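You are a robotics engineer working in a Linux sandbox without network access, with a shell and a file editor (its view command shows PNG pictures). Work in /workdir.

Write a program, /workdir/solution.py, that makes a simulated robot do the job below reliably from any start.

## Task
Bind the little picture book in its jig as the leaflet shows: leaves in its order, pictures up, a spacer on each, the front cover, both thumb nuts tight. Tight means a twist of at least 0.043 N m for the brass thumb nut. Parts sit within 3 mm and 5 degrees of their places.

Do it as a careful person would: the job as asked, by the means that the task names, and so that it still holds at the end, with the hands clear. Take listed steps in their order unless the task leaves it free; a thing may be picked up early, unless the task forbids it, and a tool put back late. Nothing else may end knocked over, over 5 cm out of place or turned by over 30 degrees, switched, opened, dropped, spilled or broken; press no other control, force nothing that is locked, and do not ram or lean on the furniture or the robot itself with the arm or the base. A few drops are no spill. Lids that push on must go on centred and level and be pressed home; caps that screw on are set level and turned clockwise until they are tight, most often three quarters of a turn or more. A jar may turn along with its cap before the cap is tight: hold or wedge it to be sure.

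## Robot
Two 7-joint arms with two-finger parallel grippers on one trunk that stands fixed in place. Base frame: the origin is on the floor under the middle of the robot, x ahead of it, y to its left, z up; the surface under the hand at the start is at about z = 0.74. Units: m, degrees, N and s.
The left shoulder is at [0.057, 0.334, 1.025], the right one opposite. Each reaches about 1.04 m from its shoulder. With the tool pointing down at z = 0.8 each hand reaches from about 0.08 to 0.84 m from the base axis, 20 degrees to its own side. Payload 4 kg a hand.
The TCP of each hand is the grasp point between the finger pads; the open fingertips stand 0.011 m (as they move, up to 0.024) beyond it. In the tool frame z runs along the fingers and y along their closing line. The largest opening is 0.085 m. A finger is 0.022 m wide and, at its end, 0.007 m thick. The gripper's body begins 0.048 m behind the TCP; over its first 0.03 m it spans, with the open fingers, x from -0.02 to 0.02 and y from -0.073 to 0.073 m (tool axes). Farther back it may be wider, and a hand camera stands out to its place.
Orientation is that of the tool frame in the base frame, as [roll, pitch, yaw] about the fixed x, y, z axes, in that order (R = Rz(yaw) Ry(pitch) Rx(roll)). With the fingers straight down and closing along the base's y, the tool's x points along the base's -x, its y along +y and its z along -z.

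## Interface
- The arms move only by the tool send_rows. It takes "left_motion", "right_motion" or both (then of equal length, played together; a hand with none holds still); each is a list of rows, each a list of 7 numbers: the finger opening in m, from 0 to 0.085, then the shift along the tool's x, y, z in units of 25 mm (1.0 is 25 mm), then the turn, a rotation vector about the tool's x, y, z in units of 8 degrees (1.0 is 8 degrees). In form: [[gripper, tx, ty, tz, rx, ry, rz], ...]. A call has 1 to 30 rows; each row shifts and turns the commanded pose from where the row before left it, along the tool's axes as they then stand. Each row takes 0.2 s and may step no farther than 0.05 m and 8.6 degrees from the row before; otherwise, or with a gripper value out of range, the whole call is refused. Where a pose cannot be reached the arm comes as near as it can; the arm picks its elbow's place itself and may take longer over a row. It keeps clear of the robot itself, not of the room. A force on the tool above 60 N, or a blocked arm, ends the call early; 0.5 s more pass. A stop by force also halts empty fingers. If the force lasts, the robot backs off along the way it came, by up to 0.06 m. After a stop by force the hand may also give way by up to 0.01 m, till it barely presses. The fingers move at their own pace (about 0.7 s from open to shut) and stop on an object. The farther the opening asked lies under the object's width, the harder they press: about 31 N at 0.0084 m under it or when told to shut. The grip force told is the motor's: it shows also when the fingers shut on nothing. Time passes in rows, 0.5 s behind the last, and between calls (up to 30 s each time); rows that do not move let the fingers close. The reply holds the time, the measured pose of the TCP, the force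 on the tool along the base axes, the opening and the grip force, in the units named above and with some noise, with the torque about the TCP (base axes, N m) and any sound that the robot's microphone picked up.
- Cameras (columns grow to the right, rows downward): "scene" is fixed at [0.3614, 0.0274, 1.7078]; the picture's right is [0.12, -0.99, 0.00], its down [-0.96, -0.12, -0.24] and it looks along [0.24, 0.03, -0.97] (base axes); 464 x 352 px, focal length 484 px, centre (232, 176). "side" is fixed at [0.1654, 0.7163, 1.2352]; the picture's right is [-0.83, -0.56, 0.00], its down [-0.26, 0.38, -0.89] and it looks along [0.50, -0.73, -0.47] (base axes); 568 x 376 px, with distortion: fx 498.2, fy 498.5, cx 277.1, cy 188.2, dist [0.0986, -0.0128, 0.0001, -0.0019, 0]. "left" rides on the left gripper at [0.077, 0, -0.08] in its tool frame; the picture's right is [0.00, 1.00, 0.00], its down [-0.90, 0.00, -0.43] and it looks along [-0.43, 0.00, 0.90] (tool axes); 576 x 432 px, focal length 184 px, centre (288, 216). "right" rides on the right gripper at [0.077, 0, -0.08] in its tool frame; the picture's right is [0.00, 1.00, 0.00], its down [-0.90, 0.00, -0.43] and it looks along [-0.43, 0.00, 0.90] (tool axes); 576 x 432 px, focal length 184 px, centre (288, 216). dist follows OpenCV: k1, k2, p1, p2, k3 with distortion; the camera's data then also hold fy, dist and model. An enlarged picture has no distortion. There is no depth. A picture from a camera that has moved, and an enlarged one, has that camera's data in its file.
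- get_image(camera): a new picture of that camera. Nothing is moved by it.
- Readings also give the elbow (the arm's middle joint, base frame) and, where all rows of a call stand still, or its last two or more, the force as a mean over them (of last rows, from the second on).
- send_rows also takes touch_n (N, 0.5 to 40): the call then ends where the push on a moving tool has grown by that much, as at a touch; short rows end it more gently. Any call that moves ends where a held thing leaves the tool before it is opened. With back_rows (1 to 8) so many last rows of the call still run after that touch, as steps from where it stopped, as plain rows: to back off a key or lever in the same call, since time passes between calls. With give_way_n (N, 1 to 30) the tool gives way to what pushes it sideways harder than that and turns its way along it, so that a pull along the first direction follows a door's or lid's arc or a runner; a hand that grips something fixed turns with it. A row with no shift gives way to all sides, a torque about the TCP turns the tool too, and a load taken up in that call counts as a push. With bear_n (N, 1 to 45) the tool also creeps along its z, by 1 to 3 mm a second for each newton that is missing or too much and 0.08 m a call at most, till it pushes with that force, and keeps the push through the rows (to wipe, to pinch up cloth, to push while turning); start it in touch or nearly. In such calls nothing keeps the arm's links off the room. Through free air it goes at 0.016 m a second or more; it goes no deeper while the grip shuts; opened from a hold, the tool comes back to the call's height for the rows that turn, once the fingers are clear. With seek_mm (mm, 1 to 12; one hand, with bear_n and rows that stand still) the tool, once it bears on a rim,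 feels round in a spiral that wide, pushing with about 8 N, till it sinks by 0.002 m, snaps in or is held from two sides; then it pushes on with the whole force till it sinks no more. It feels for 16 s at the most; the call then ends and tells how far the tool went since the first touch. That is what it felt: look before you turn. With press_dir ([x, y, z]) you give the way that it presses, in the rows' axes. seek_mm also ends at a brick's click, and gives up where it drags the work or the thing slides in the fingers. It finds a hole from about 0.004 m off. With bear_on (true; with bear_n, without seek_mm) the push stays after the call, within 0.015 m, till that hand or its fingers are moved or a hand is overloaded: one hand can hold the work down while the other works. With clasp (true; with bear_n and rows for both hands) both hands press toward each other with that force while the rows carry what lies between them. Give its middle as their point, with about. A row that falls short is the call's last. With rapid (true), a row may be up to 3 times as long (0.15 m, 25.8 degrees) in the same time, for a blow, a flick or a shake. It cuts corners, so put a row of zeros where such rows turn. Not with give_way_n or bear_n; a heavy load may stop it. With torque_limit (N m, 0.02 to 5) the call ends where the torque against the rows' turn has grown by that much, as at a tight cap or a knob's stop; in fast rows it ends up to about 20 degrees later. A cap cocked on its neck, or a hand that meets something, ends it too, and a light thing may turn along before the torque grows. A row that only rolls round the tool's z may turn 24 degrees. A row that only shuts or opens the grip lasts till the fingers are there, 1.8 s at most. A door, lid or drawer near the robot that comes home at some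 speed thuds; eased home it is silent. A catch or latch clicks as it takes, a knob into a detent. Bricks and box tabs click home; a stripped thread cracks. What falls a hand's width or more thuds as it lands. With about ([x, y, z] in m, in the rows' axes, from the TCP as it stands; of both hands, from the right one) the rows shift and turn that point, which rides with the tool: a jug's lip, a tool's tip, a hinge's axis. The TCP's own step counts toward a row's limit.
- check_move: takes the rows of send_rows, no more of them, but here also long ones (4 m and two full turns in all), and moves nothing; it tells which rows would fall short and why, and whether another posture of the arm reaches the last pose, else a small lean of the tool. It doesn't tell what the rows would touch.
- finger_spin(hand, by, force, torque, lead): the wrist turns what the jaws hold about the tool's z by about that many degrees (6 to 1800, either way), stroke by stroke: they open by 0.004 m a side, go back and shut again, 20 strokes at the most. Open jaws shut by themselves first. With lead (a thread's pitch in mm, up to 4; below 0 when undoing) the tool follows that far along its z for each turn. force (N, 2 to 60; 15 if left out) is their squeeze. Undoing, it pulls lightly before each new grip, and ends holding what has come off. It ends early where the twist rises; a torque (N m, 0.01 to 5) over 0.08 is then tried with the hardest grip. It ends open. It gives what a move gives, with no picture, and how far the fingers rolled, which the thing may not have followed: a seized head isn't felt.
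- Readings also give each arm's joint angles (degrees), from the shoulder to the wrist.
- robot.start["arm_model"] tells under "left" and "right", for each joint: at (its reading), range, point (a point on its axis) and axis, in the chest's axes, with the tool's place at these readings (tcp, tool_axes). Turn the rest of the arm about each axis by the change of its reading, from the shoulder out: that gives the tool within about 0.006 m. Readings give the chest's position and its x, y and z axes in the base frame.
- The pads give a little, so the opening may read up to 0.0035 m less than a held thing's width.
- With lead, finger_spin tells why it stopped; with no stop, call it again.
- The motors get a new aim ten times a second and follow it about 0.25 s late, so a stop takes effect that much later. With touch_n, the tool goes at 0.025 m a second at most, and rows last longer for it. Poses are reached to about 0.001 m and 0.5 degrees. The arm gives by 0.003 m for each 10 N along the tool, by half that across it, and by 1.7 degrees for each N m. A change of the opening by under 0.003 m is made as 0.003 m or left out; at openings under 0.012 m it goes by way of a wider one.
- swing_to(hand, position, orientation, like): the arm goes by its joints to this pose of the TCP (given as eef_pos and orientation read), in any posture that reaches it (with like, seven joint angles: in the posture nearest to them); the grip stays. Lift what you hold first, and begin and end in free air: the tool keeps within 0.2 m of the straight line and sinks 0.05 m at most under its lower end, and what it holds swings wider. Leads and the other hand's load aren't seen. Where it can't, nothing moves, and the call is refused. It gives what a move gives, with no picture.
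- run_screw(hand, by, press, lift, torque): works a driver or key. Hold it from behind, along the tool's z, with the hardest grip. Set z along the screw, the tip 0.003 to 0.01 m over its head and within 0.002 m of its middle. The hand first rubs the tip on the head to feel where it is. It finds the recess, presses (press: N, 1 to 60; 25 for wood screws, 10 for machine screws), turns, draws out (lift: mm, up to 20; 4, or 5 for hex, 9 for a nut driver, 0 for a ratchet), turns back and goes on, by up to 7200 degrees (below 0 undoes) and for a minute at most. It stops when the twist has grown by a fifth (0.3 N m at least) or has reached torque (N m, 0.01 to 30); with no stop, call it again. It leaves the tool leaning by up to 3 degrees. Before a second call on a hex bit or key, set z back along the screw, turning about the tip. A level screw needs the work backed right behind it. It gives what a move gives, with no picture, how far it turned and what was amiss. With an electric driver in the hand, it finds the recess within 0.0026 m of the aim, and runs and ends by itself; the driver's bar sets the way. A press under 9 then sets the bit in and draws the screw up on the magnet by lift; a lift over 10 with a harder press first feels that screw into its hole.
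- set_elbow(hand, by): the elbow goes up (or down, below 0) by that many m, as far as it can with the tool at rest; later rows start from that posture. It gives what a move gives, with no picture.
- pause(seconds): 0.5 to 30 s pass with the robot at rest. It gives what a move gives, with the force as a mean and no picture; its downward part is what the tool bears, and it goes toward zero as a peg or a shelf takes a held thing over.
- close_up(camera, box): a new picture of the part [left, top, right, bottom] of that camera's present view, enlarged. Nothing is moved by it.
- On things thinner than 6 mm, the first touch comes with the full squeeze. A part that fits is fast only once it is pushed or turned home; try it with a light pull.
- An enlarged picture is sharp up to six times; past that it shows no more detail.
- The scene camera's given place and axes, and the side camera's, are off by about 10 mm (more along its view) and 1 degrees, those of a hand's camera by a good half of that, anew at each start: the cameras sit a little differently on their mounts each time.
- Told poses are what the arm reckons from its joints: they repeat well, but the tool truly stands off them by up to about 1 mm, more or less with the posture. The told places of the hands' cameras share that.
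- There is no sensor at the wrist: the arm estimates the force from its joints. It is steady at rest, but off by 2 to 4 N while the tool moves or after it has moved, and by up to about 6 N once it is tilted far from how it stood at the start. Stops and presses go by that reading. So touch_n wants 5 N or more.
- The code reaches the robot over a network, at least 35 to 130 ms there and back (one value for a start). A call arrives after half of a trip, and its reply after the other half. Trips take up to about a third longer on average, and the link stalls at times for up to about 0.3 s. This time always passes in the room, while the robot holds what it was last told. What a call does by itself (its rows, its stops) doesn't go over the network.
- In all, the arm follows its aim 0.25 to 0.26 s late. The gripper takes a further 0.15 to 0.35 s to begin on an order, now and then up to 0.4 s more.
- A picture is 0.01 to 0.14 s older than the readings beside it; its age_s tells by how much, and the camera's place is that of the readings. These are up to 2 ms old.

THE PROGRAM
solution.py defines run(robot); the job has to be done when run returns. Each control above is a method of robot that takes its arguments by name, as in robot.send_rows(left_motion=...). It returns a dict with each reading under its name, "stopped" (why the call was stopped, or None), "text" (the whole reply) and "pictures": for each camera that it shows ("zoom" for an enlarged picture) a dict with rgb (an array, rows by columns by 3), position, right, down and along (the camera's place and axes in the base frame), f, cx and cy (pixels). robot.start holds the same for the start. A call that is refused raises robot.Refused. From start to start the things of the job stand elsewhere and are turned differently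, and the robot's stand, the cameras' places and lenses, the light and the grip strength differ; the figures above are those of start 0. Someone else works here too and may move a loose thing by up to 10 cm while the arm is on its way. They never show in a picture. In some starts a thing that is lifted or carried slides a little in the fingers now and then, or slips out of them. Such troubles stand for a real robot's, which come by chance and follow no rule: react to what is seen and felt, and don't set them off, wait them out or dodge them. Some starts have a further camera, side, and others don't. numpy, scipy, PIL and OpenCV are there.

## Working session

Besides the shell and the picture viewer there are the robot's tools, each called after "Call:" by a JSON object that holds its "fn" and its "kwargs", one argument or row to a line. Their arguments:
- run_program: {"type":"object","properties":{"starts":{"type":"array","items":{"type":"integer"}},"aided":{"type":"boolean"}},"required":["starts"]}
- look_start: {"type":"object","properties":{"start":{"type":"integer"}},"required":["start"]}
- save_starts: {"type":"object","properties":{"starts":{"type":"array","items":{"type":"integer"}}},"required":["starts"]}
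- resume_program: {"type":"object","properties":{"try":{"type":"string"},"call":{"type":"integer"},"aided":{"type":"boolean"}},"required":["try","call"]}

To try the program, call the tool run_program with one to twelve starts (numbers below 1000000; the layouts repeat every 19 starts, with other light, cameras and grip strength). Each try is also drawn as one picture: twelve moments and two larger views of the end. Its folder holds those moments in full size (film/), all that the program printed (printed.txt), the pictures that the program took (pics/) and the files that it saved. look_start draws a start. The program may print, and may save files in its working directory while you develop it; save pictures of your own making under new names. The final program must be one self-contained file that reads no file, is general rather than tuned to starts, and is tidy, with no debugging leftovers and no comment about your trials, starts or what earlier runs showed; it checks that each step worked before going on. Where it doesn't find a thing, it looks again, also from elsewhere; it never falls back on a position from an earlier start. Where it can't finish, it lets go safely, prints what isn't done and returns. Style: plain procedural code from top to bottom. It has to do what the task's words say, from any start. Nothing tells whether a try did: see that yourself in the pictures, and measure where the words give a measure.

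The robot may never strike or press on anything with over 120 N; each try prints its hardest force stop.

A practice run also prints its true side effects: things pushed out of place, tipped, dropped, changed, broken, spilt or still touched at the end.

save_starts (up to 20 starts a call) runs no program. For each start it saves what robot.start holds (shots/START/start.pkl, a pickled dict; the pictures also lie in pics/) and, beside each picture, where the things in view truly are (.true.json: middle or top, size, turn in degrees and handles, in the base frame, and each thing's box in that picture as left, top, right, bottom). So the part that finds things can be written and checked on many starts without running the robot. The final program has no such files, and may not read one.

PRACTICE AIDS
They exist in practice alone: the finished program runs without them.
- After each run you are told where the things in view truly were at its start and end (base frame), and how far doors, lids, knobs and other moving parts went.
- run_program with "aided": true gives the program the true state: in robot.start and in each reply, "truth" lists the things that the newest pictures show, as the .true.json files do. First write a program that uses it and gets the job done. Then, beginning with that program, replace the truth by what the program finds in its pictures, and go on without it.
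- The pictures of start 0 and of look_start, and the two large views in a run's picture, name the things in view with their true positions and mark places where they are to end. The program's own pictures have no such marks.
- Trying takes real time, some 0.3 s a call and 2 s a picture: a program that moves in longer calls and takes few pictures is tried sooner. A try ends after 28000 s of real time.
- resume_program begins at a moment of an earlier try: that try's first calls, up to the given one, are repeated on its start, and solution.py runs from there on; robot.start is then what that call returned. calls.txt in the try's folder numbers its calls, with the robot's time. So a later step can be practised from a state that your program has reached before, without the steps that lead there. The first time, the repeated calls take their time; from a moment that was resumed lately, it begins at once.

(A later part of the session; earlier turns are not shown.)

Call:
{"fn": "run_program", "kwargs": {
  "starts": [138,139,144,145,147,149,162,167]
}}

```text
start 138: the program ran to its end; ended at 1124 s after 646 calls; force stops 0; side effects: none; picture: runs/047_start138/film.png
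truly, at the start (base frame, m): blue picture leaf middle [0.534, 0.143, 0.756], turned -4.0 degrees; card spacer middle [0.46, 0.027, 0.755], turned -69.0 degrees; pink picture leaf middle [0.6, -0.249, 0.756], turned -3.0 degrees; card spacer middle [0.476, -0.014, 0.755], turned -69.0 degrees; green picture leaf middle [0.544, 0.302, 0.756], turned -4.0 degrees; card spacer middle [0.493, -0.054, 0.755], turned -69.0 degrees; yellow picture leaf middle [0.539, 0.223, 0.756], turned -4.0 degrees; card spacer middle [0.509, -0.095, 0.755], turned -69.0 degrees; front cover middle [0.605, -0.169, 0.756], turned -3.0 degrees; brass thumb nut middle [0.488, -0.179, 0.746], turned 87.0 degrees; brass thumb nut middle [0.49, -0.267, 0.746], turned -156.0 degrees; short leaf rest middle [0.603, -0.209, 0.747], turned -93.0 degrees; long leaf rest middle [0.539, 0.223, 0.747], turned -94.0 degrees; red pen barrel middle [0.51, -0.423, 0.794], turned -90.0 degrees; blue pen barrel middle [0.468, -0.423, 0.794], turned -90.0 degrees; purple pen barrel middle [0.552, -0.423, 0.794], turned -90.0 degrees
truly, at the end (base frame, m): blue picture leaf middle [0.611, -0.013, 0.764], turned -90.0 degrees; card spacer middle [0.611, 0.033, 0.774], turned -90.0 degrees; pink picture leaf middle [0.611, -0.013, 0.769], turned -90.0 degrees; card spacer middle [0.611, 0.034, 0.769], turned -90.0 degrees; green picture leaf middle [0.611, -0.013, 0.773], turned -90.0 degrees; card spacer middle [0.611, 0.033, 0.765], turned -90.0 degrees; yellow picture leaf middle [0.611, -0.013, 0.777], turned -90.0 degrees; card spacer middle [0.612, 0.033, 0.778], turned -90.0 degrees; front cover middle [0.611, -0.013, 0.782], turned -90.0 degrees; brass thumb nut middle [0.591, 0.034, 0.79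], turned 132.0 degrees; brass thumb nut middle [0.631, 0.034, 0.79], turned -102.0 degrees; blue pen barrel middle [0.468, -0.423, 0.794], turned -90.0 degrees; red pen refill middle [0.468, -0.469, 0.806], turned -90.0 degrees; red pen barrel middle [0.51, -0.423, 0.794], turned -90.0 degrees; black pen refill middle [0.51, -0.469, 0.806], turned -90.0 degrees; blue tape gun middle [0.429, 0.489, 0.769], turned 10.0 degrees
#427 Setback: the book came along with the thumb nut
#546 Setback: the book came along with the thumb nut
#645 The book is bound and both thumb nuts are tight.

start 139: the program ran to its end; ended at 1112 s after 646 calls; force stops 0; side effects: none; picture: runs/047_start139/film.png
truly, at the start (base frame, m): blue picture leaf middle [0.609, 0.179, 0.756], turned -2.0 degrees; card spacer middle [0.461, 0.072, 0.755], turned -83.0 degrees; pink picture leaf middle [0.596, -0.197, 0.756], turned 3.0 degrees; card spacer middle [0.466, 0.029, 0.755], turned -83.0 degrees; green picture leaf middle [0.614, 0.339, 0.756], turned -2.0 degrees; card spacer middle [0.472, -0.015, 0.755], turned -83.0 degrees; yellow picture leaf middle [0.611, 0.259, 0.756], turned -2.0 degrees; card spacer middle [0.478, -0.059, 0.755], turned -83.0 degrees; front cover middle [0.593, -0.117, 0.756], turned 3.0 degrees; brass thumb nut middle [0.473, -0.124, 0.746], turned 81.0 degrees; brass thumb nut middle [0.424, -0.155, 0.746], turned 84.0 degrees; spacer rest middle [0.469, 0.007, 0.747], turned -83.0 degrees; short leaf rest middle [0.594, -0.157, 0.747], turned -87.0 degrees; blue pen barrel middle [0.468, -0.373, 0.794], turned -90.0 degrees; red pen barrel middle [0.51, -0.373, 0.794], turned -90.0 degrees; back cover middle [0.61,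 0.04, 0.775], turned -90.0 degrees
truly, at the end (base frame, m): blue picture leaf middle [0.611, 0.041, 0.764], turned -90.0 degrees; card spacer middle [0.61, 0.088, 0.778], turned -89.0 degrees; pink picture leaf middle [0.611, 0.041, 0.769], turned -90.0 degrees; card spacer middle [0.61, 0.088, 0.774], turned -89.0 degrees; green picture leaf middle [0.611, 0.041, 0.773], turned -89.0 degrees; card spacer middle [0.61, 0.088, 0.765], turned -90.0 degrees; yellow picture leaf middle [0.611, 0.041, 0.777], turned -89.0 degrees; card spacer middle [0.611, 0.088, 0.769], turned -90.0 degrees; front cover middle [0.61, 0.041, 0.782], turned -89.0 degrees; brass thumb nut middle [0.59, 0.088, 0.79], turned 125.0 degrees; brass thumb nut middle [0.63, 0.088, 0.79], turned 130.0 degrees; red pen refill middle [0.468, -0.419, 0.806], turned -90.0 degrees; blue pen barrel middle [0.468, -0.373, 0.794], turned -90.0 degrees; black pen refill middle [0.51, -0.419, 0.806], turned -90.0 degrees; red pen barrel middle [0.51, -0.373, 0.794], turned -90.0 degrees; green pen refill middle [0.552, -0.419, 0.806], turned -90.0 degrees
#421 Setback: the book came along with the thumb nut
#567 Setback: the book came along with the thumb nut
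#645 The book is bound and both thumb nuts are tight.

start 144: the program ran to its end; ended at 1126 s after 627 calls; force stops 0; side effects: none; picture: runs/047_start144/film.png
truly, at the start (base frame, m): blue picture leaf middle [0.627, 0.176, 0.756], turned 1.0 degrees; card spacer middle [0.494, 0.114, 0.755], turned -88.0 degrees; pink picture leaf middle [0.627, -0.223, 0.756], turned -5.0 degrees; card spacer middle [0.495, 0.07, 0.755], turned -88.0 degrees; green picture leaf middle [0.625, 0.336, 0.756], turned 1.0 degrees; card spacer middle [0.497, 0.026, 0.755], turned -88.0 degrees; yellow picture leaf middle [0.626, 0.256, 0.756], turned 1.0 degrees; card spacer middle [0.498, -0.018, 0.755], turned -88.0 degrees; front cover middle [0.634, -0.144, 0.756], turned -5.0 degrees; brass thumb nut middle [0.574, 0.01, 0.746], turned 115.0 degrees; brass thumb nut middle [0.516, -0.113, 0.746], turned 90.0 degrees; long leaf rest middle [0.626, 0.256, 0.747], turned -89.0 degrees; spacer rest middle [0.496, 0.048, 0.747], turned -88.0 degrees; short leaf rest middle [0.631, -0.184, 0.747], turned -95.0 degrees; blue pen barrel middle [0.518, -0.373, 0.794], turned -90.0 degrees; red pen barrel middle [0.56, -0.373, 0.794], turned -90.0 degrees
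truly, at the end (base frame, m): blue picture leaf middle [0.661, 0.041, 0.764], turned -90.0 degrees; card spacer middle [0.661, 0.088, 0.774], turned -90.0 degrees; pink picture leaf middle [0.662, 0.041, 0.769], turned -90.0 degrees; card spacer middle [0.661, 0.088, 0.778], turned -89.0 degrees; green picture leaf middle [0.662, 0.041, 0.773], turned -90.0 degrees; card spacer middle [0.66, 0.088, 0.769], turned -90.0 degrees; yellow picture leaf middle [0.662, 0.041, 0.777], turned -89.0 degrees; card spacer middle [0.661, 0.088, 0.765], turned -90.0 degrees; front cover middle [0.662, 0.041, 0.782], turned -89.0 degrees; brass thumb nut middle [0.681, 0.088, 0.79], turned 152.0 degrees; brass thumb nut middle [0.641, 0.088, 0.79], turned 151.0 degrees; red pen refill middle [0.518, -0.419, 0.806], turned -90.0 degrees; blue pen barrel middle [0.518, -0.373, 0.794], turned -90.0 degrees; black pen refill middle [0.56, -0.419, 0.806], turned -90.0 degrees; red pen barrel middle [0.56, -0.373, 0.794], turned -90.0 degrees; blue tape gun middle [0.479, 0.539, 0.769], turned 10.0 degrees
#376 Setback: the book came along with the thumb nut
#548 Setback: the book came along with the thumb nut
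#626 The book is bound and both thumb nuts are tight.

start 145: the program ran to its end; ended at 1130 s after 735 calls; force stops 0; side effects: none; picture: runs/047_start145/film.png
truly, at the start (base frame, m): blue picture leaf middle [0.646, 0.043, 0.756], turned 2.0 degrees; card spacer middle [0.528, 0.005, 0.755], turned -98.0 degrees; pink picture leaf middle [0.655, -0.33, 0.756], turned 0.0 degrees; card spacer middle [0.522, -0.039, 0.755], turned -98.0 degrees; green picture leaf middle [0.64, 0.203, 0.756], turned 2.0 degrees; card spacer middle [0.516, -0.083, 0.755], turned -98.0 degrees; yellow picture leaf middle [0.643, 0.123, 0.756], turned 2.0 degrees; card spacer middle [0.51, -0.126, 0.755], turned -98.0 degrees; front cover middle [0.655, -0.25, 0.756], turned 0.0 degrees; brass thumb nut middle [0.57, -0.183, 0.746], turned 96.0 degrees; brass thumb nut middle [0.481, -0.203, 0.746], turned -125.0 degrees; spacer rest middle [0.519, -0.061, 0.747], turned -98.0 degrees; short leaf rest middle [0.655, -0.29, 0.747], turned -90.0 degrees; back cover middle [0.66, -0.11, 0.775], turned -90.0 degrees; binding jig middle [0.66, -0.11, 0.751], turned -90.0 degrees; long leaf rest middle [0.643, 0.123, 0.747], turned -88.0 degrees
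truly, at the end (base frame, m): blue picture leaf middle [0.663, -0.113, 0.764], turned -89.0 degrees; card spacer middle [0.662, -0.066, 0.765], turned -89.0 degrees; pink picture leaf middle [0.663, -0.112, 0.769], turned -89.0 degrees; card spacer middle [0.662, -0.065, 0.769], turned -89.0 degrees; green picture leaf middle [0.663, -0.113, 0.773], turned -89.0 degrees; card spacer middle [0.661, -0.066, 0.774], turned -89.0 degrees; yellow picture leaf middle [0.663, -0.112, 0.777], turned -89.0 degrees; card spacer middle [0.662, -0.065, 0.778], turned -89.0 degrees; front cover middle [0.663, -0.112, 0.782], turned -89.0 degrees; brass thumb nut middle [0.642, -0.065, 0.79], turned 150.0 degrees; brass thumb nut middle [0.682, -0.066, 0.79], turned -74.0 degrees; blue tape gun middle [0.479, 0.389, 0.769], turned 10.0 degrees; blue pen barrel middle [0.518, -0.523, 0.794], turned -90.0 degrees; red pen refill middle [0.518, -0.569, 0.806], turned -90.0 degrees; red pen barrel middle [0.56, -0.523, 0.794], turned -90.0 degrees; brown carton right bottom flap middle [0.36, 0.605, 0.744], turned to -0.0 degrees (shut 90.0, open 0.0)
truly, parts that move: brown carton right bottom flap turns from 90 (shut) to 0 (open) degrees: -0 at the start, -0 to -0 on the way, -0 at the end
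#471 Setback: the book came along with the thumb nut
#602 Setback: the book came along with the thumb nut
#734 The book is bound and both thumb nuts are tight.

start 147: the program ran to its end; ended at 1759 s after 1592 calls; force stops 0; side effects: none; picture: runs/047_start147/film.png
truly, at the start (base frame, m): blue picture leaf middle [0.517, 0.133, 0.756], turned 0.0 degrees; card spacer middle [0.491, 0.06, 0.755], turned -81.0 degrees; pink picture leaf middle [0.603, -0.228, 0.756], turned 13.0 degrees; card spacer middle [0.498, 0.016, 0.755], turned -81.0 degrees; green picture leaf middle [0.518, 0.293, 0.756], turned 0.0 degrees; card spacer middle [0.505, -0.027, 0.755], turned -81.0 degrees; yellow picture leaf middle [0.517, 0.213, 0.756], turned 0.0 degrees; card spacer middle [0.512, -0.07, 0.755], turned -81.0 degrees; front cover middle [0.585, -0.15, 0.756], turned 13.0 degrees; brass thumb nut middle [0.46, -0.163, 0.746], turned 86.0 degrees; brass thumb nut middle [0.501, -0.257, 0.746], turned -15.0 degrees; long leaf rest middle [0.517, 0.213, 0.747], turned -90.0 degrees; blue tape gun middle [0.429, 0.489, 0.769], turned 10.0 degrees; spacer rest middle [0.501, -0.005, 0.747], turned -81.0 degrees; back cover middle [0.61, -0.01, 0.775], turned -90.0 degrees; binding jig middle [0.61, -0.01, 0.751], turned -90.0 degrees
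truly, at the end (base frame, m): blue picture leaf middle [0.6, -0.011, 0.766], turned -102.0 degrees; card spacer middle [0.61, 0.035, 0.782], turned -102.0 degrees; pink picture leaf middle [0.6, -0.011, 0.771], turned -102.0 degrees; card spacer middle [0.61, 0.035, 0.778], turned -103.0 degrees; green picture leaf middle [0.6, -0.011, 0.775], turned -102.0 degrees; card spacer middle [0.611, 0.035, 0.769], turned -102.0 degrees; yellow picture leaf middle [0.601, -0.01, 0.78], turned -102.0 degrees; card spacer middle [0.61, 0.035, 0.773], turned -103.0 degrees; front cover middle [0.601, -0.011, 0.784], turned -102.0 degrees; brass thumb nut middle [0.63, 0.03, 0.794], turned 126.0 degrees; brass thumb nut middle [0.592, 0.026, 0.794], turned 180.0 degrees; blue pen barrel middle [0.468, -0.423, 0.794], turned -90.0 degrees; red pen refill middle [0.468, -0.469, 0.806], turned -90.0 degrees; red pen barrel middle [0.51, -0.423, 0.794], turned -90.0 degrees; black pen refill middle [0.51, -0.469, 0.806], turned -90.0 degrees; blue tape gun middle [0.429, 0.489, 0.769], turned 10.0 degrees
#263 Setback: the fingers missed the spacer
#486 Setback: the book came along with the thumb nut
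#658 Setback: the book came along with the thumb nut
#823 Setback: the right hand was stopped: stopped in row 4 (right hand): the held thing left the tool; the commanded pose is now the me
#887 Setback: the book does not lie flat in the jig with the front cover on top
#941 Setback: the book does not lie flat in the jig with the front cover on top
#995 Setback: the book does not lie flat in the jig with the front cover on top
#1049 Setback: the book does not lie flat in the jig with the front cover on top
#1103 Setback: the book does not lie flat in the jig with the front cover on top
#1157 Setback: the book does not lie flat in the jig with the front cover on top
#1211 Setback: the book does not lie flat in the jig with the front cover on top
#1265 Setback: the book does not lie flat in the jig with the front cover on top
#1319 Setback: the book does not lie flat in the jig with the front cover on top
#1373 Setback: the book does not lie flat in the jig with the front cover on top
#1427 Setback: the book does not lie flat in the jig with the front cover on top
#1481 Setback: the book does not lie flat in the jig with the front cover on top
#1535 Setback: the book does not lie flat in the jig with the front cover on top
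#1589 Setback: the book does not lie flat in the jig with the front cover on top
#1593 Not finished: the thumb nuts (a thumb nut could not be screwed on).

start 149: the program ran to its end; ended at 1264 s after 740 calls; force stops 0; side effects: none; picture: runs/047_start149/film.png
truly, at the start (base frame, m): blue picture leaf middle [0.548, 0.125, 0.756], turned 1.0 degrees; card spacer middle [0.455, 0.055, 0.755], turned -73.0 degrees; pink picture leaf middle [0.599, -0.25, 0.756], turned -7.0 degrees; card spacer middle [0.467, 0.012, 0.755], turned -73.0 degrees; green picture leaf middle [0.546, 0.285, 0.756], turned 1.0 degrees; card spacer middle [0.48, -0.03, 0.755], turned -73.0 degrees; yellow picture leaf middle [0.547, 0.205, 0.756], turned 1.0 degrees; card spacer middle [0.493, -0.072, 0.755], turned -73.0 degrees; front cover middle [0.608, -0.171, 0.756], turned -7.0 degrees; brass thumb nut middle [0.522, -0.174, 0.746], turned 75.0 degrees; brass thumb nut middle [0.473, -0.234, 0.746], turned 110.0 degrees; long leaf rest middle [0.547, 0.205, 0.747], turned -89.0 degrees; blue tape gun middle [0.429, 0.489, 0.769], turned 10.0 degrees; spacer rest middle [0.474, -0.009, 0.747], turned -73.0 degrees; short leaf rest middle [0.603, -0.21, 0.747], turned -97.0 degrees; back cover middle [0.61, -0.01, 0.775], turned -90.0 degrees
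truly, at the end (base frame, m): blue picture leaf middle [0.612, -0.014, 0.764], turned -89.0 degrees; card spacer middle [0.611, 0.032, 0.778], turned -89.0 degrees; pink picture leaf middle [0.612, -0.014, 0.769], turned -89.0 degrees; card spacer middle [0.611, 0.033, 0.77], turned -89.0 degrees; green picture leaf middle [0.612, -0.014, 0.773], turned -89.0 degrees; card spacer middle [0.611, 0.033, 0.765], turned -89.0 degrees; yellow picture leaf middle [0.612, -0.014, 0.777], turned -89.0 degrees; card spacer middle [0.61, 0.033, 0.774], turned -89.0 degrees; front cover middle [0.612, -0.015, 0.782], turned -89.0 degrees; brass thumb nut middle [0.59, 0.032, 0.79], turned 133.0 degrees; brass thumb nut middle [0.63, 0.033, 0.79], turned 169.0 degrees; blue pen barrel middle [0.468, -0.423, 0.794], turned -90.0 degrees; red pen refill middle [0.468, -0.469, 0.806], turned -90.0 degrees; red pen barrel middle [0.51, -0.423, 0.794], turned -90.0 degrees; black pen refill middle [0.51, -0.469, 0.806], turned -90.0 degrees; blue tape gun middle [0.429, 0.489, 0.769], turned 10.0 degrees
#503 Setback: the book came along with the thumb nut
#640 Setback: the book came along with the thumb nut
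#739 The book is bound and both thumb nuts are tight.

start 162: the program ran to its end; ended at 1910 s after 1358 calls; force stops 0; side effects: none; picture: runs/047_start162/film.png
truly, at the start (base frame, m): blue picture leaf middle [0.7, 0.075, 0.756], turned 5.0 degrees; card spacer middle [0.583, 0.058, 0.755], turned -93.0 degrees; pink picture leaf middle [0.702, -0.286, 0.756], turned -2.0 degrees; card spacer middle [0.58, 0.014, 0.755], turned -93.0 degrees; green picture leaf middle [0.686, 0.235, 0.756], turned 5.0 degrees; card spacer middle [0.578, -0.03, 0.755], turned -93.0 degrees; yellow picture leaf middle [0.693, 0.155, 0.756], turned 5.0 degrees; card spacer middle [0.575, -0.074, 0.755], turned -93.0 degrees; front cover middle [0.705, -0.206, 0.756], turned -2.0 degrees; brass thumb nut middle [0.556, -0.116, 0.746], turned -55.0 degrees; brass thumb nut middle [0.572, -0.169, 0.746], turned 90.0 degrees; blue tape gun middle [0.529, 0.439, 0.769], turned 10.0 degrees; blue pen barrel middle [0.568, -0.473, 0.794], turned -90.0 degrees; short leaf rest middle [0.704, -0.246, 0.747], turned -92.0 degrees; red pen barrel middle [0.61, -0.473, 0.794], turned -90.0 degrees; long leaf rest middle [0.693, 0.155, 0.747], turned -85.0 degrees
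truly, at the end (base frame, m): blue picture leaf middle [0.708, -0.067, 0.764], turned -88.0 degrees; card spacer middle [0.707, -0.021, 0.778], turned -89.0 degrees; pink picture leaf middle [0.708, -0.068, 0.769], turned -88.0 degrees; card spacer middle [0.708, -0.021, 0.774], turned -88.0 degrees; green picture leaf middle [0.708, -0.068, 0.773], turned -88.0 degrees; card spacer middle [0.708, -0.021, 0.77], turned -88.0 degrees; yellow picture leaf middle [0.708, -0.068, 0.777], turned -89.0 degrees; card spacer middle [0.707, -0.02, 0.765], turned -88.0 degrees; front cover middle [0.708, -0.067, 0.782], turned -89.0 degrees; brass thumb nut middle [0.687, -0.021, 0.79], turned 53.0 degrees; brass thumb nut middle [0.727, -0.02, 0.79], turned 116.0 degrees; blue pen barrel middle [0.568, -0.473, 0.794], turned -90.0 degrees; blue tape gun middle [0.529, 0.439, 0.769], turned 10.0 degrees; red pen refill middle [0.568, -0.519, 0.806], turned -90.0 degrees; red pen barrel middle [0.61, -0.473, 0.794], turned -90.0 degrees; black pen refill middle [0.61, -0.519, 0.806], turned -90.0 degrees
#451 Setback: the book came along with the thumb nut
#659 Setback: the thumb nut is not where it was
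#772 Setback: the book came along with the thumb nut
#897 Setback: the book does not lie flat in the jig with the front cover on top
#1025 Setback: the book does not lie flat in the jig with the front cover on top
#1151 Setback: the book does not lie flat in the jig with the front cover on top
#1279 Setback: the book does not lie flat in the jig with the front cover on top
#1357 The book is bound and both thumb nuts are tight.

start 167: the program ran to its end; ended at 1426 s after 923 calls; force stops 0; side effects: none; picture: runs/047_start167/film.png
truly, at the start (base frame, m): blue picture leaf middle [0.678, 0.086, 0.756], turned -11.0 degrees; card spacer middle [0.651, -0.002, 0.755], turned -88.0 degrees; pink picture leaf middle [0.754, -0.283, 0.756], turned 10.0 degrees; card spacer middle [0.653, -0.046, 0.755], turned -88.0 degrees; green picture leaf middle [0.71, 0.243, 0.756], turned -11.0 degrees; card spacer middle [0.654, -0.09, 0.755], turned -88.0 degrees; yellow picture leaf middle [0.694, 0.164, 0.756], turned -11.0 degrees; card spacer middle [0.656, -0.134, 0.755], turned -88.0 degrees; front cover middle [0.74, -0.204, 0.756], turned 10.0 degrees; brass thumb nut middle [0.592, -0.13, 0.746], turned -169.0 degrees; brass thumb nut middle [0.638, -0.241, 0.746], turned 115.0 degrees; long leaf rest middle [0.694, 0.164, 0.747], turned -101.0 degrees; blue pen barrel middle [0.618, -0.473, 0.794], turned -90.0 degrees; spacer rest middle [0.653, -0.068, 0.747], turned -88.0 degrees; red pen barrel middle [0.66, -0.473, 0.794], turned -90.0 degrees; short leaf rest middle [0.747, -0.244, 0.747], turned -80.0 degrees
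truly, at the end (base frame, m): blue picture leaf middle [0.758, -0.063, 0.764], turned -90.0 degrees; card spacer middle [0.757, -0.016, 0.778], turned -91.0 degrees; pink picture leaf middle [0.757, -0.063, 0.769], turned -90.0 degrees; card spacer middle [0.757, -0.016, 0.774], turned -90.0 degrees; green picture leaf middle [0.757, -0.063, 0.773], turned -90.0 degrees; card spacer middle [0.757, -0.016, 0.765], turned -90.0 degrees; yellow picture leaf middle [0.757, -0.063, 0.777], turned -91.0 degrees; card spacer middle [0.757, -0.016, 0.769], turned -90.0 degrees; front cover middle [0.756, -0.063, 0.782], turned -91.0 degrees; brass thumb nut middle [0.738, -0.016, 0.79], turned -137.0 degrees; brass thumb nut middle [0.778, -0.016, 0.79], turned 179.0 degrees; blue tape gun middle [0.579, 0.439, 0.769], turned 10.0 degrees; blue pen barrel middle [0.618, -0.473, 0.794], turned -90.0 degrees; red pen refill middle [0.618, -0.519, 0.806], turned -90.0 degrees; red pen barrel middle [0.66, -0.473, 0.794], turned -90.0 degrees; brown carton right bottom flap middle [0.46, 0.655, 0.744], turned to -0.0 degrees (shut 90.0, open 0.0)
truly, parts that move: brown carton right bottom flap turns from 90 (shut) to 0 (open) degrees: -0 at the start, -0 to -0 on the way, -0 at the end
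#385 Setback: the book came along with the thumb nut
#645 Setback: the book came along with the thumb nut
#922 The book is bound and both thumb nuts are tight.
```

```bash
cd /workdir && ls src runs | tail -40 && wc -l src/p*.py && cat src/p1.py
```

```text
046_start145
046_start146
046_start147
046_start149
046_start162
046_start167
047_start138
047_start139
047_start144
047_start145
047_start147
047_start149
047_start162
047_start167

src:
dbg.py
drop.py
e10.py
e11.py
e12.py
e13.py
e14.py
e15.py
e16.py
e17.py
e18.py
e19.py
e3.py
e4.py
e5.py
e6.py
e7.py
e8.py
e9.py
p1.py
p2.py
p3.py
res.py
vis.py
  333 src/p1.py
  537 src/p2.py
  822 src/p3.py
 1692 total
"""Bind the picture book in its jig, guided by the two hand cameras.

Poses are 4 x 4 matrices in metres; the sizes of the parts are in millimetres.
A flat part's frame lies on its underside midway between its holes, with x toward
the punched end. The jig's frame is that of a leaf lying on the back cover.
A nut's frame lies in the middle of its open end.
"""
from functools import lru_cache
from itertools import product
from types import SimpleNamespace

import cv2
import numpy as np
from numpy.linalg import inv, norm
from scipy.optimize import least_squares
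from scipy.spatial.transform import Rotation

MM = 0.001
TABLE = 0.74
REST = TABLE + 0.014
HANDS = ("left", "right")
SIDE = {"left": 1, "right": -1}
MID_HEADING = {"left": -50, "right": 50}    # camera direction at the middle of the last joint's range
FOLDED, REACH = 0.28, 0.728                 # shoulder to wrist, with the elbow short of its two ends
CLEAR = TABLE + 0.062                       # just above the posts and nuts

LEAVES = ("blue", "pink", "green", "yellow")
NAMES = {"jig": "jig", "spacer": "spacer", "cover": "front cover", "back": "back cover", "nut": "thumb nut",
         **{colour: colour + " leaf" for colour in LEAVES}}
NEAR, FAR, STEP, HALF = 11.0, -105.0, -12.0, 28.0
HOLE_Y, HOLE_R = 20.0, 3.25
STUB, LEAF, SPACER, COVER = 2.0, 4.5, 2.2, 4.0
SPACER_HALF = 10.5
STACK = len(LEAVES) * LEAF
PICTURE = (-97.3, -21.0, 22.6)
LABEL = (-92.4, -30.0, 13.1)
JIG = (-122.7, 28.7, 44.8)
JIG_TOP, JIG_FOOT = -4.0, -17.0
POST_R, POST_TOP = 2.5, 29.3
NUT_R, NUT_H = 6.8, 12.0
PITCH, THREAD = 0.8, 4.8                    # a nut's travel in one turn, and from the tip down to the cover
SEATED = 2.5                                # the most that a nut on the cover can seem to be above it
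TIGHT = 0.08                                # N m, well over what the job asks
STROKE = 96                                 # degrees that a leaning hand turns a nut at a time
OVERRUN = 0.5                               # how far past the end of the thread it goes on turning
PAD = 11.0                                  # half the width of a finger
ROOM = 370                                  # the table is free this far to either side of the jig
LEANS = (-25, 45)                           # how far the hand can lean with its fingertips on the table
GAP = 0.007                                 # how much wider than a flat part the fingers open
BANDS = (12, 9, 6, 4, 2.5, 1.5, 0.8, 0.6)   # the ever narrower bands that a fit searches for edges

# A nut's shape as rings of (radius, height). From steeply above, its side mirrors the book and only its crown shows.
RINGS = {"nut": ((NUT_R, 0), (NUT_R, NUT_H - 1), (NUT_R - 1, NUT_H)), "crown": ((6.95, NUT_H - 1), (5.95, NUT_H))}

# The board and the ridges that a waiting part lies on, as boxes in its frame.
SPACER_REST = [((-16, -26, -14), (16, 26, -8)), ((-5, -14, -8), (5, 14, 0))]
LEAF_REST = [((-98, -24, -14), (-2, 24, -8)), ((-87, -17, -8), (-77, 17, 0)), ((-23, -17, -8), (-13, 17, 0))]

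# Log chromaticity of each material against the white table.
TINT = {
    "blue": (-0.30, 0.02, 0.28), "pink": (0.16, -0.15, -0.01), "green": (-0.09, 0.20, -0.11),
    "yellow": (0.29, 0.18, -0.47), "cover": (0.45, -0.05, -0.40), "back": (0.45, -0.05, -0.40),
    "jig": (0.24, 0.04, -0.28), "nut": (0.40, 0.19, -0.59), "spacer": (0.0, 0.0, 0.0),
}

S = SimpleNamespace()


class Setback(Exception):
    """A step did not work as planned."""


# ---------------------------------------------------------------- geometry

def pose(R=np.eye(3), p=(0, 0, 0)):
    T = np.eye(4)
    T[:3, :3], T[:3, 3] = R, p
    return T


def shift(x=0.0, y=0.0, z=0.0):
    return pose(p=(x, y, z))


def rot(axis, degrees):
    return Rotation.from_euler(axis, degrees, degrees=True).as_matrix()


def nudge(v):
    return pose(Rotation.from_rotvec(v[3:]).as_matrix(), v[:3])


def apply(T, points):
    return np.asarray(points, float) @ T[:3, :3].T + T[:3, 3]


def grid(xs, ys, zs):
    return np.array(list(product(xs, ys, zs)), float)


def circle(count):
    angles = (np.arange(count) + 0.5) * 2 * np.pi / count
    return np.stack([np.cos(angles), np.sin(angles), 0 * angles], 1)


def yaw_of(T):
    return np.degrees(np.arctan2(T[1, 0], T[0, 0]))


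def slant(T):
    return np.degrees(np.arccos(np.clip(T[2, 2], -1, 1)))


def level(T):
    return pose(rot("z", yaw_of(T)), T[:3, 3])


def downward(heading, lean=0.0):
    """Fingers down, the camera toward heading, the wrist leaning away from the camera."""
    return rot("z", heading) @ rot("y", -lean) @ rot("x", 180)


def heading_of(hand, T):
    heading = np.degrees(np.arctan2(T[0, 1], -T[1, 1]))
    return MID_HEADING[hand] + (heading - MID_HEADING[hand] + 180) % 360 - 180


def fingertip(opening):
    """How far the fingertips stand beyond the TCP at this opening, in mm."""
    return np.sqrt(57.15 ** 2 - (opening / MM / 2 - 5.4) ** 2) - 32.7


def fingertips(T, opening):
    half = opening / MM / 2
    return apply(T, grid((-PAD, PAD), (-half, half), [fingertip(opening)]) * MM)


def bounds(kind):
    """The box around a part, in mm."""
    if kind == "jig":
        return np.array([[JIG[0], -JIG[2], JIG_FOOT], [JIG[1], JIG[2], POST_TOP]])
    if kind == "nut":
        return np.array([[-NUT_R, -NUT_R, 0], [NUT_R, NUT_R, NUT_H]])
    if kind == "spacer":
        return np.array([[-SPACER_HALF, -HALF, 0], [SPACER_HALF, HALF, SPACER]])
    return np.array([[FAR, -HALF, 0], [NEAR, HALF, LEAF if kind in LEAVES else COVER]])


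def corners(kind, T, margin=0.0):
    return apply(T, grid(*(bounds(kind) + [[-margin], [margin]]).T) * MM)


def middle(kind, T):
    return corners(kind, T).mean(0)


def end_for_end(kind, T):
    return T @ pose(rot("z", 180), (bounds(kind)[:, 0].sum() * MM, 0, 0))


def both_ways(kind, T):
    """The poses that come to the same for a flat part."""
    return [T, end_for_end(kind, T)] if kind == "spacer" else [T]


def turned_nut(T, R=np.eye(3)):
    """The pose of a nut with the same middle, upright or turned as given."""
    return pose(R, middle("nut", T)) @ shift(z=-NUT_H / 2 * MM)


# ---------------------------------------------------------------- moving

def tool(hand):
    R = Rotation.from_euler("xyz", S.reading[hand + "_orientation"], degrees=True).as_matrix()
    return pose(R, S.reading[hand + "_eef_pos"])


def opening(hand):
    return S.reading[hand + "_grip_width"]


def stretch(hand, T):
    return norm(apply(T, (0, 0, -S.hand_length)) - S.shoulder[hand])


def drawn_in(hand, T):
    """This pose, drawn toward the shoulder if the arm is too short for it."""
    arm = apply(T, (0, 0, -S.hand_length)) - S.shoulder[hand]
    share = np.sqrt((REACH + 0.002) ** 2 - arm[2] ** 2) / norm(arm[:2])
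    return shift(*arm[:2] * min(0.0, share - 1)) @ T


def path(hand, start, goal, step):
    """Poses along a straight line, turning the way round that the last joint allows."""
    h0, h1 = heading_of(hand, start), heading_of(hand, goal)
    R0 = rot("z", -h0) @ start[:3, :3]
    turn = Rotation.from_matrix(rot("z", -h1) @ goal[:3, :3] @ R0.T).as_rotvec()
    way = goal[:3, 3] - start[:3, 3]
    count = int(np.ceil(max(norm(way) / step, (abs(h1 - h0) + np.degrees(norm(turn))) / 8, 1)))
    return [pose(rot("z", h0 + s * (h1 - h0)) @ Rotation.from_rotvec(s * turn).as_matrix() @ R0,
                 start[:3, 3] + s * way) for s in np.arange(1, count + 1) / count]


def follow(hand, poses, **options):
    """Send the hand through these poses; gives the reason if it stopped early."""
    for first in range(0, len(poses), 30):
        chain = [S.aim[hand]] + poses[first:first + 30]
        rows = []
        for a, b in zip(chain, chain[1:]):
            d = inv(a) @ b
            turn = Rotation.from_matrix(d[:3, :3]).as_rotvec(degrees=True)
            rows.append([float(v) for v in (S.jaw[hand], *(d[:3, 3] / 0.025), *(turn / 8))])
        try:
            S.reading = S.robot.send_rows(**{hand + "_motion": rows}, **options)
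        except S.robot.Refused as refusal:
            raise Setback(f"a move of the {hand} hand was refused: {refusal}") from None
        now, goal = tool(hand), chain[-1]
        off = inv(goal) @ now
        near = norm(off[:3, 3]) < 0.003 and Rotation.from_matrix(off[:3, :3]).magnitude() < 0.03
        if S.reading["stopped"] or not near:
            S.aim[hand] = now
        else:
            S.aim[hand] = goal @ nudge(0.1 * np.r_[off[:3, 3], Rotation.from_matrix(off[:3, :3]).as_rotvec()])
        if S.reading["stopped"]:
            return S.reading["stopped"]
    return None


def ease(hand, goal):
    """Stop pressing toward a goal that the hand was kept from."""
    S.aim[hand] = goal
    follow(hand, [tool(hand)])


def move(hand, goal, step=0.027):
    """Go to a pose through free air."""
    goal = drawn_in(hand, goal)
    for _ in range(3):
        stopped = follow(hand, [drawn_in(hand, T) for T in path(hand, S.aim[hand], goal, step)])
        if stopped:
            raise Setback(f"the {hand} hand was stopped: {stopped}")
        if norm((S.aim[hand] - goal)[:3, 3]) < 0.001 and np.abs(S.aim[hand] - goal).max() < 0.02:
            return
        if norm(S.reading[hand + "_ft_force"]) > 12:
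            ease(hand, goal)
            raise Setback(f"something is in the {hand} hand's way")
    raise Setback(f"the {hand} hand falls short of its aim")


def creep(hand, goal, step=0.003, touch=6):
    """Go slowly toward a pose until something is felt; gives how far short it ended."""
    stopped = follow(hand, path(hand, S.aim[hand], goal, step), touch_n=touch)
    short = norm(tool(hand)[:3, 3] - goal[:3, 3])
    if 0.002 < short < 0.02 and not stopped:    # the touch came too late to end the move
        ease(hand, goal)
    return short


def set_jaw(hand, width):
    S.jaw[hand] = float(np.clip(width, 0, 0.085))
    follow(hand, [S.aim[hand]] * 2)


def raised(hand, T, height):
    """This pose, lifted if need be till the fingertips and their load are at that height."""
    points = fingertips(T, 0.03)
    if S.held and S.held.hand == hand:
        points = np.vstack([points, corners(S.held.kind, T @ S.held.pose)])
    return shift(z=max(0.0, height - points[:, 2].min())) @ T


def travel(hand, goal, height=CLEAR):
    """Up to a safe height, across, and down to the goal."""
    for stop in (raised(hand, S.aim[hand], height), raised(hand, goal, height), goal):
        if np.abs(stop - S.aim[hand]).max() > 0.002:
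            move(hand, stop)


def steer(hand, goal, lead_in):
    """Come down on a pose from a little above; gives the aim that makes up for the joints' friction."""
    move(hand, shift(z=lead_in) @ goal)
    move(hand, goal, 0.003)
    return pose(p=goal[:3, 3] - tool(hand)[:3, 3]) @ S.aim[hand]


def parking(hand):
    return pose(downward(MID_HEADING[hand]), (0.36, 0.40 * SIDE[hand], TABLE + 0.27))


def park(hand):
    if norm(S.aim[hand][:3, 3] - parking(hand)[:3, 3]) > 0.01:
        travel(hand, parking(hand), TABLE + 0.17)


def use(hand):
    """Make room for this hand by parking the other."""
    park(HANDS[1 - HANDS.index(hand)])


def possible(hand, T):
    """Is this pose within the arm's reach and clear of the table and the leaflet?"""
    bulk = apply(T, np.vstack([grid((60, 100), (-20, 20), (-62, -100)), grid([95], (-50, 50), [-130]),
                               grid((-55, 20), (-30, 30), [-60]), grid([0], (-73, 73), [-30])]) * MM)
    across, _, above = apply(inv(S.leaflet), bulk).T
    return (FOLDED < stretch(hand, T) < REACH and abs(heading_of(hand, T) - MID_HEADING[hand]) < 150
            and bulk[:, 2].min() > TABLE + 0.03 and not np.any((abs(across) < 0.225) & (above < 0.012)))


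def strain(hand, stops):
    """How awkward these poses are for an arm; infinite if one cannot be taken."""
    if not all(stretch(hand, T) < REACH for T in stops) or not all(possible(hand, T) for T in stops):
        return np.inf
    longest = max(stretch(hand, T) for T in stops)
    twist = max(abs(heading_of(hand, T) - MID_HEADING[hand]) for T in stops)
    return twist / 60 + 30 * max(longest, 0.9 - longest) + 600 * max(0.0, longest - 0.705)


def ranked(options):
    """The options whose cost, their first item, is finite, cheapest first."""
    return sorted((option for option in options if np.isfinite(option[0])), key=lambda option: option[0])


def unfold(hand):
    """Park an arm with its elbow out and every joint far from its ends."""
    goal = parking(hand)
    angles = Rotation.from_matrix(goal[:3, :3]).as_euler("xyz", degrees=True)
    try:
        S.reading = S.robot.swing_to(hand=hand, position=goal[:3, 3].tolist(), orientation=angles.tolist(),
                                     like=[-60, 25, -70, 105, 25, 70, 0])
    except S.robot.Refused:
        travel(hand, goal, TABLE + 0.2)
    S.aim[hand] = tool(hand)
```

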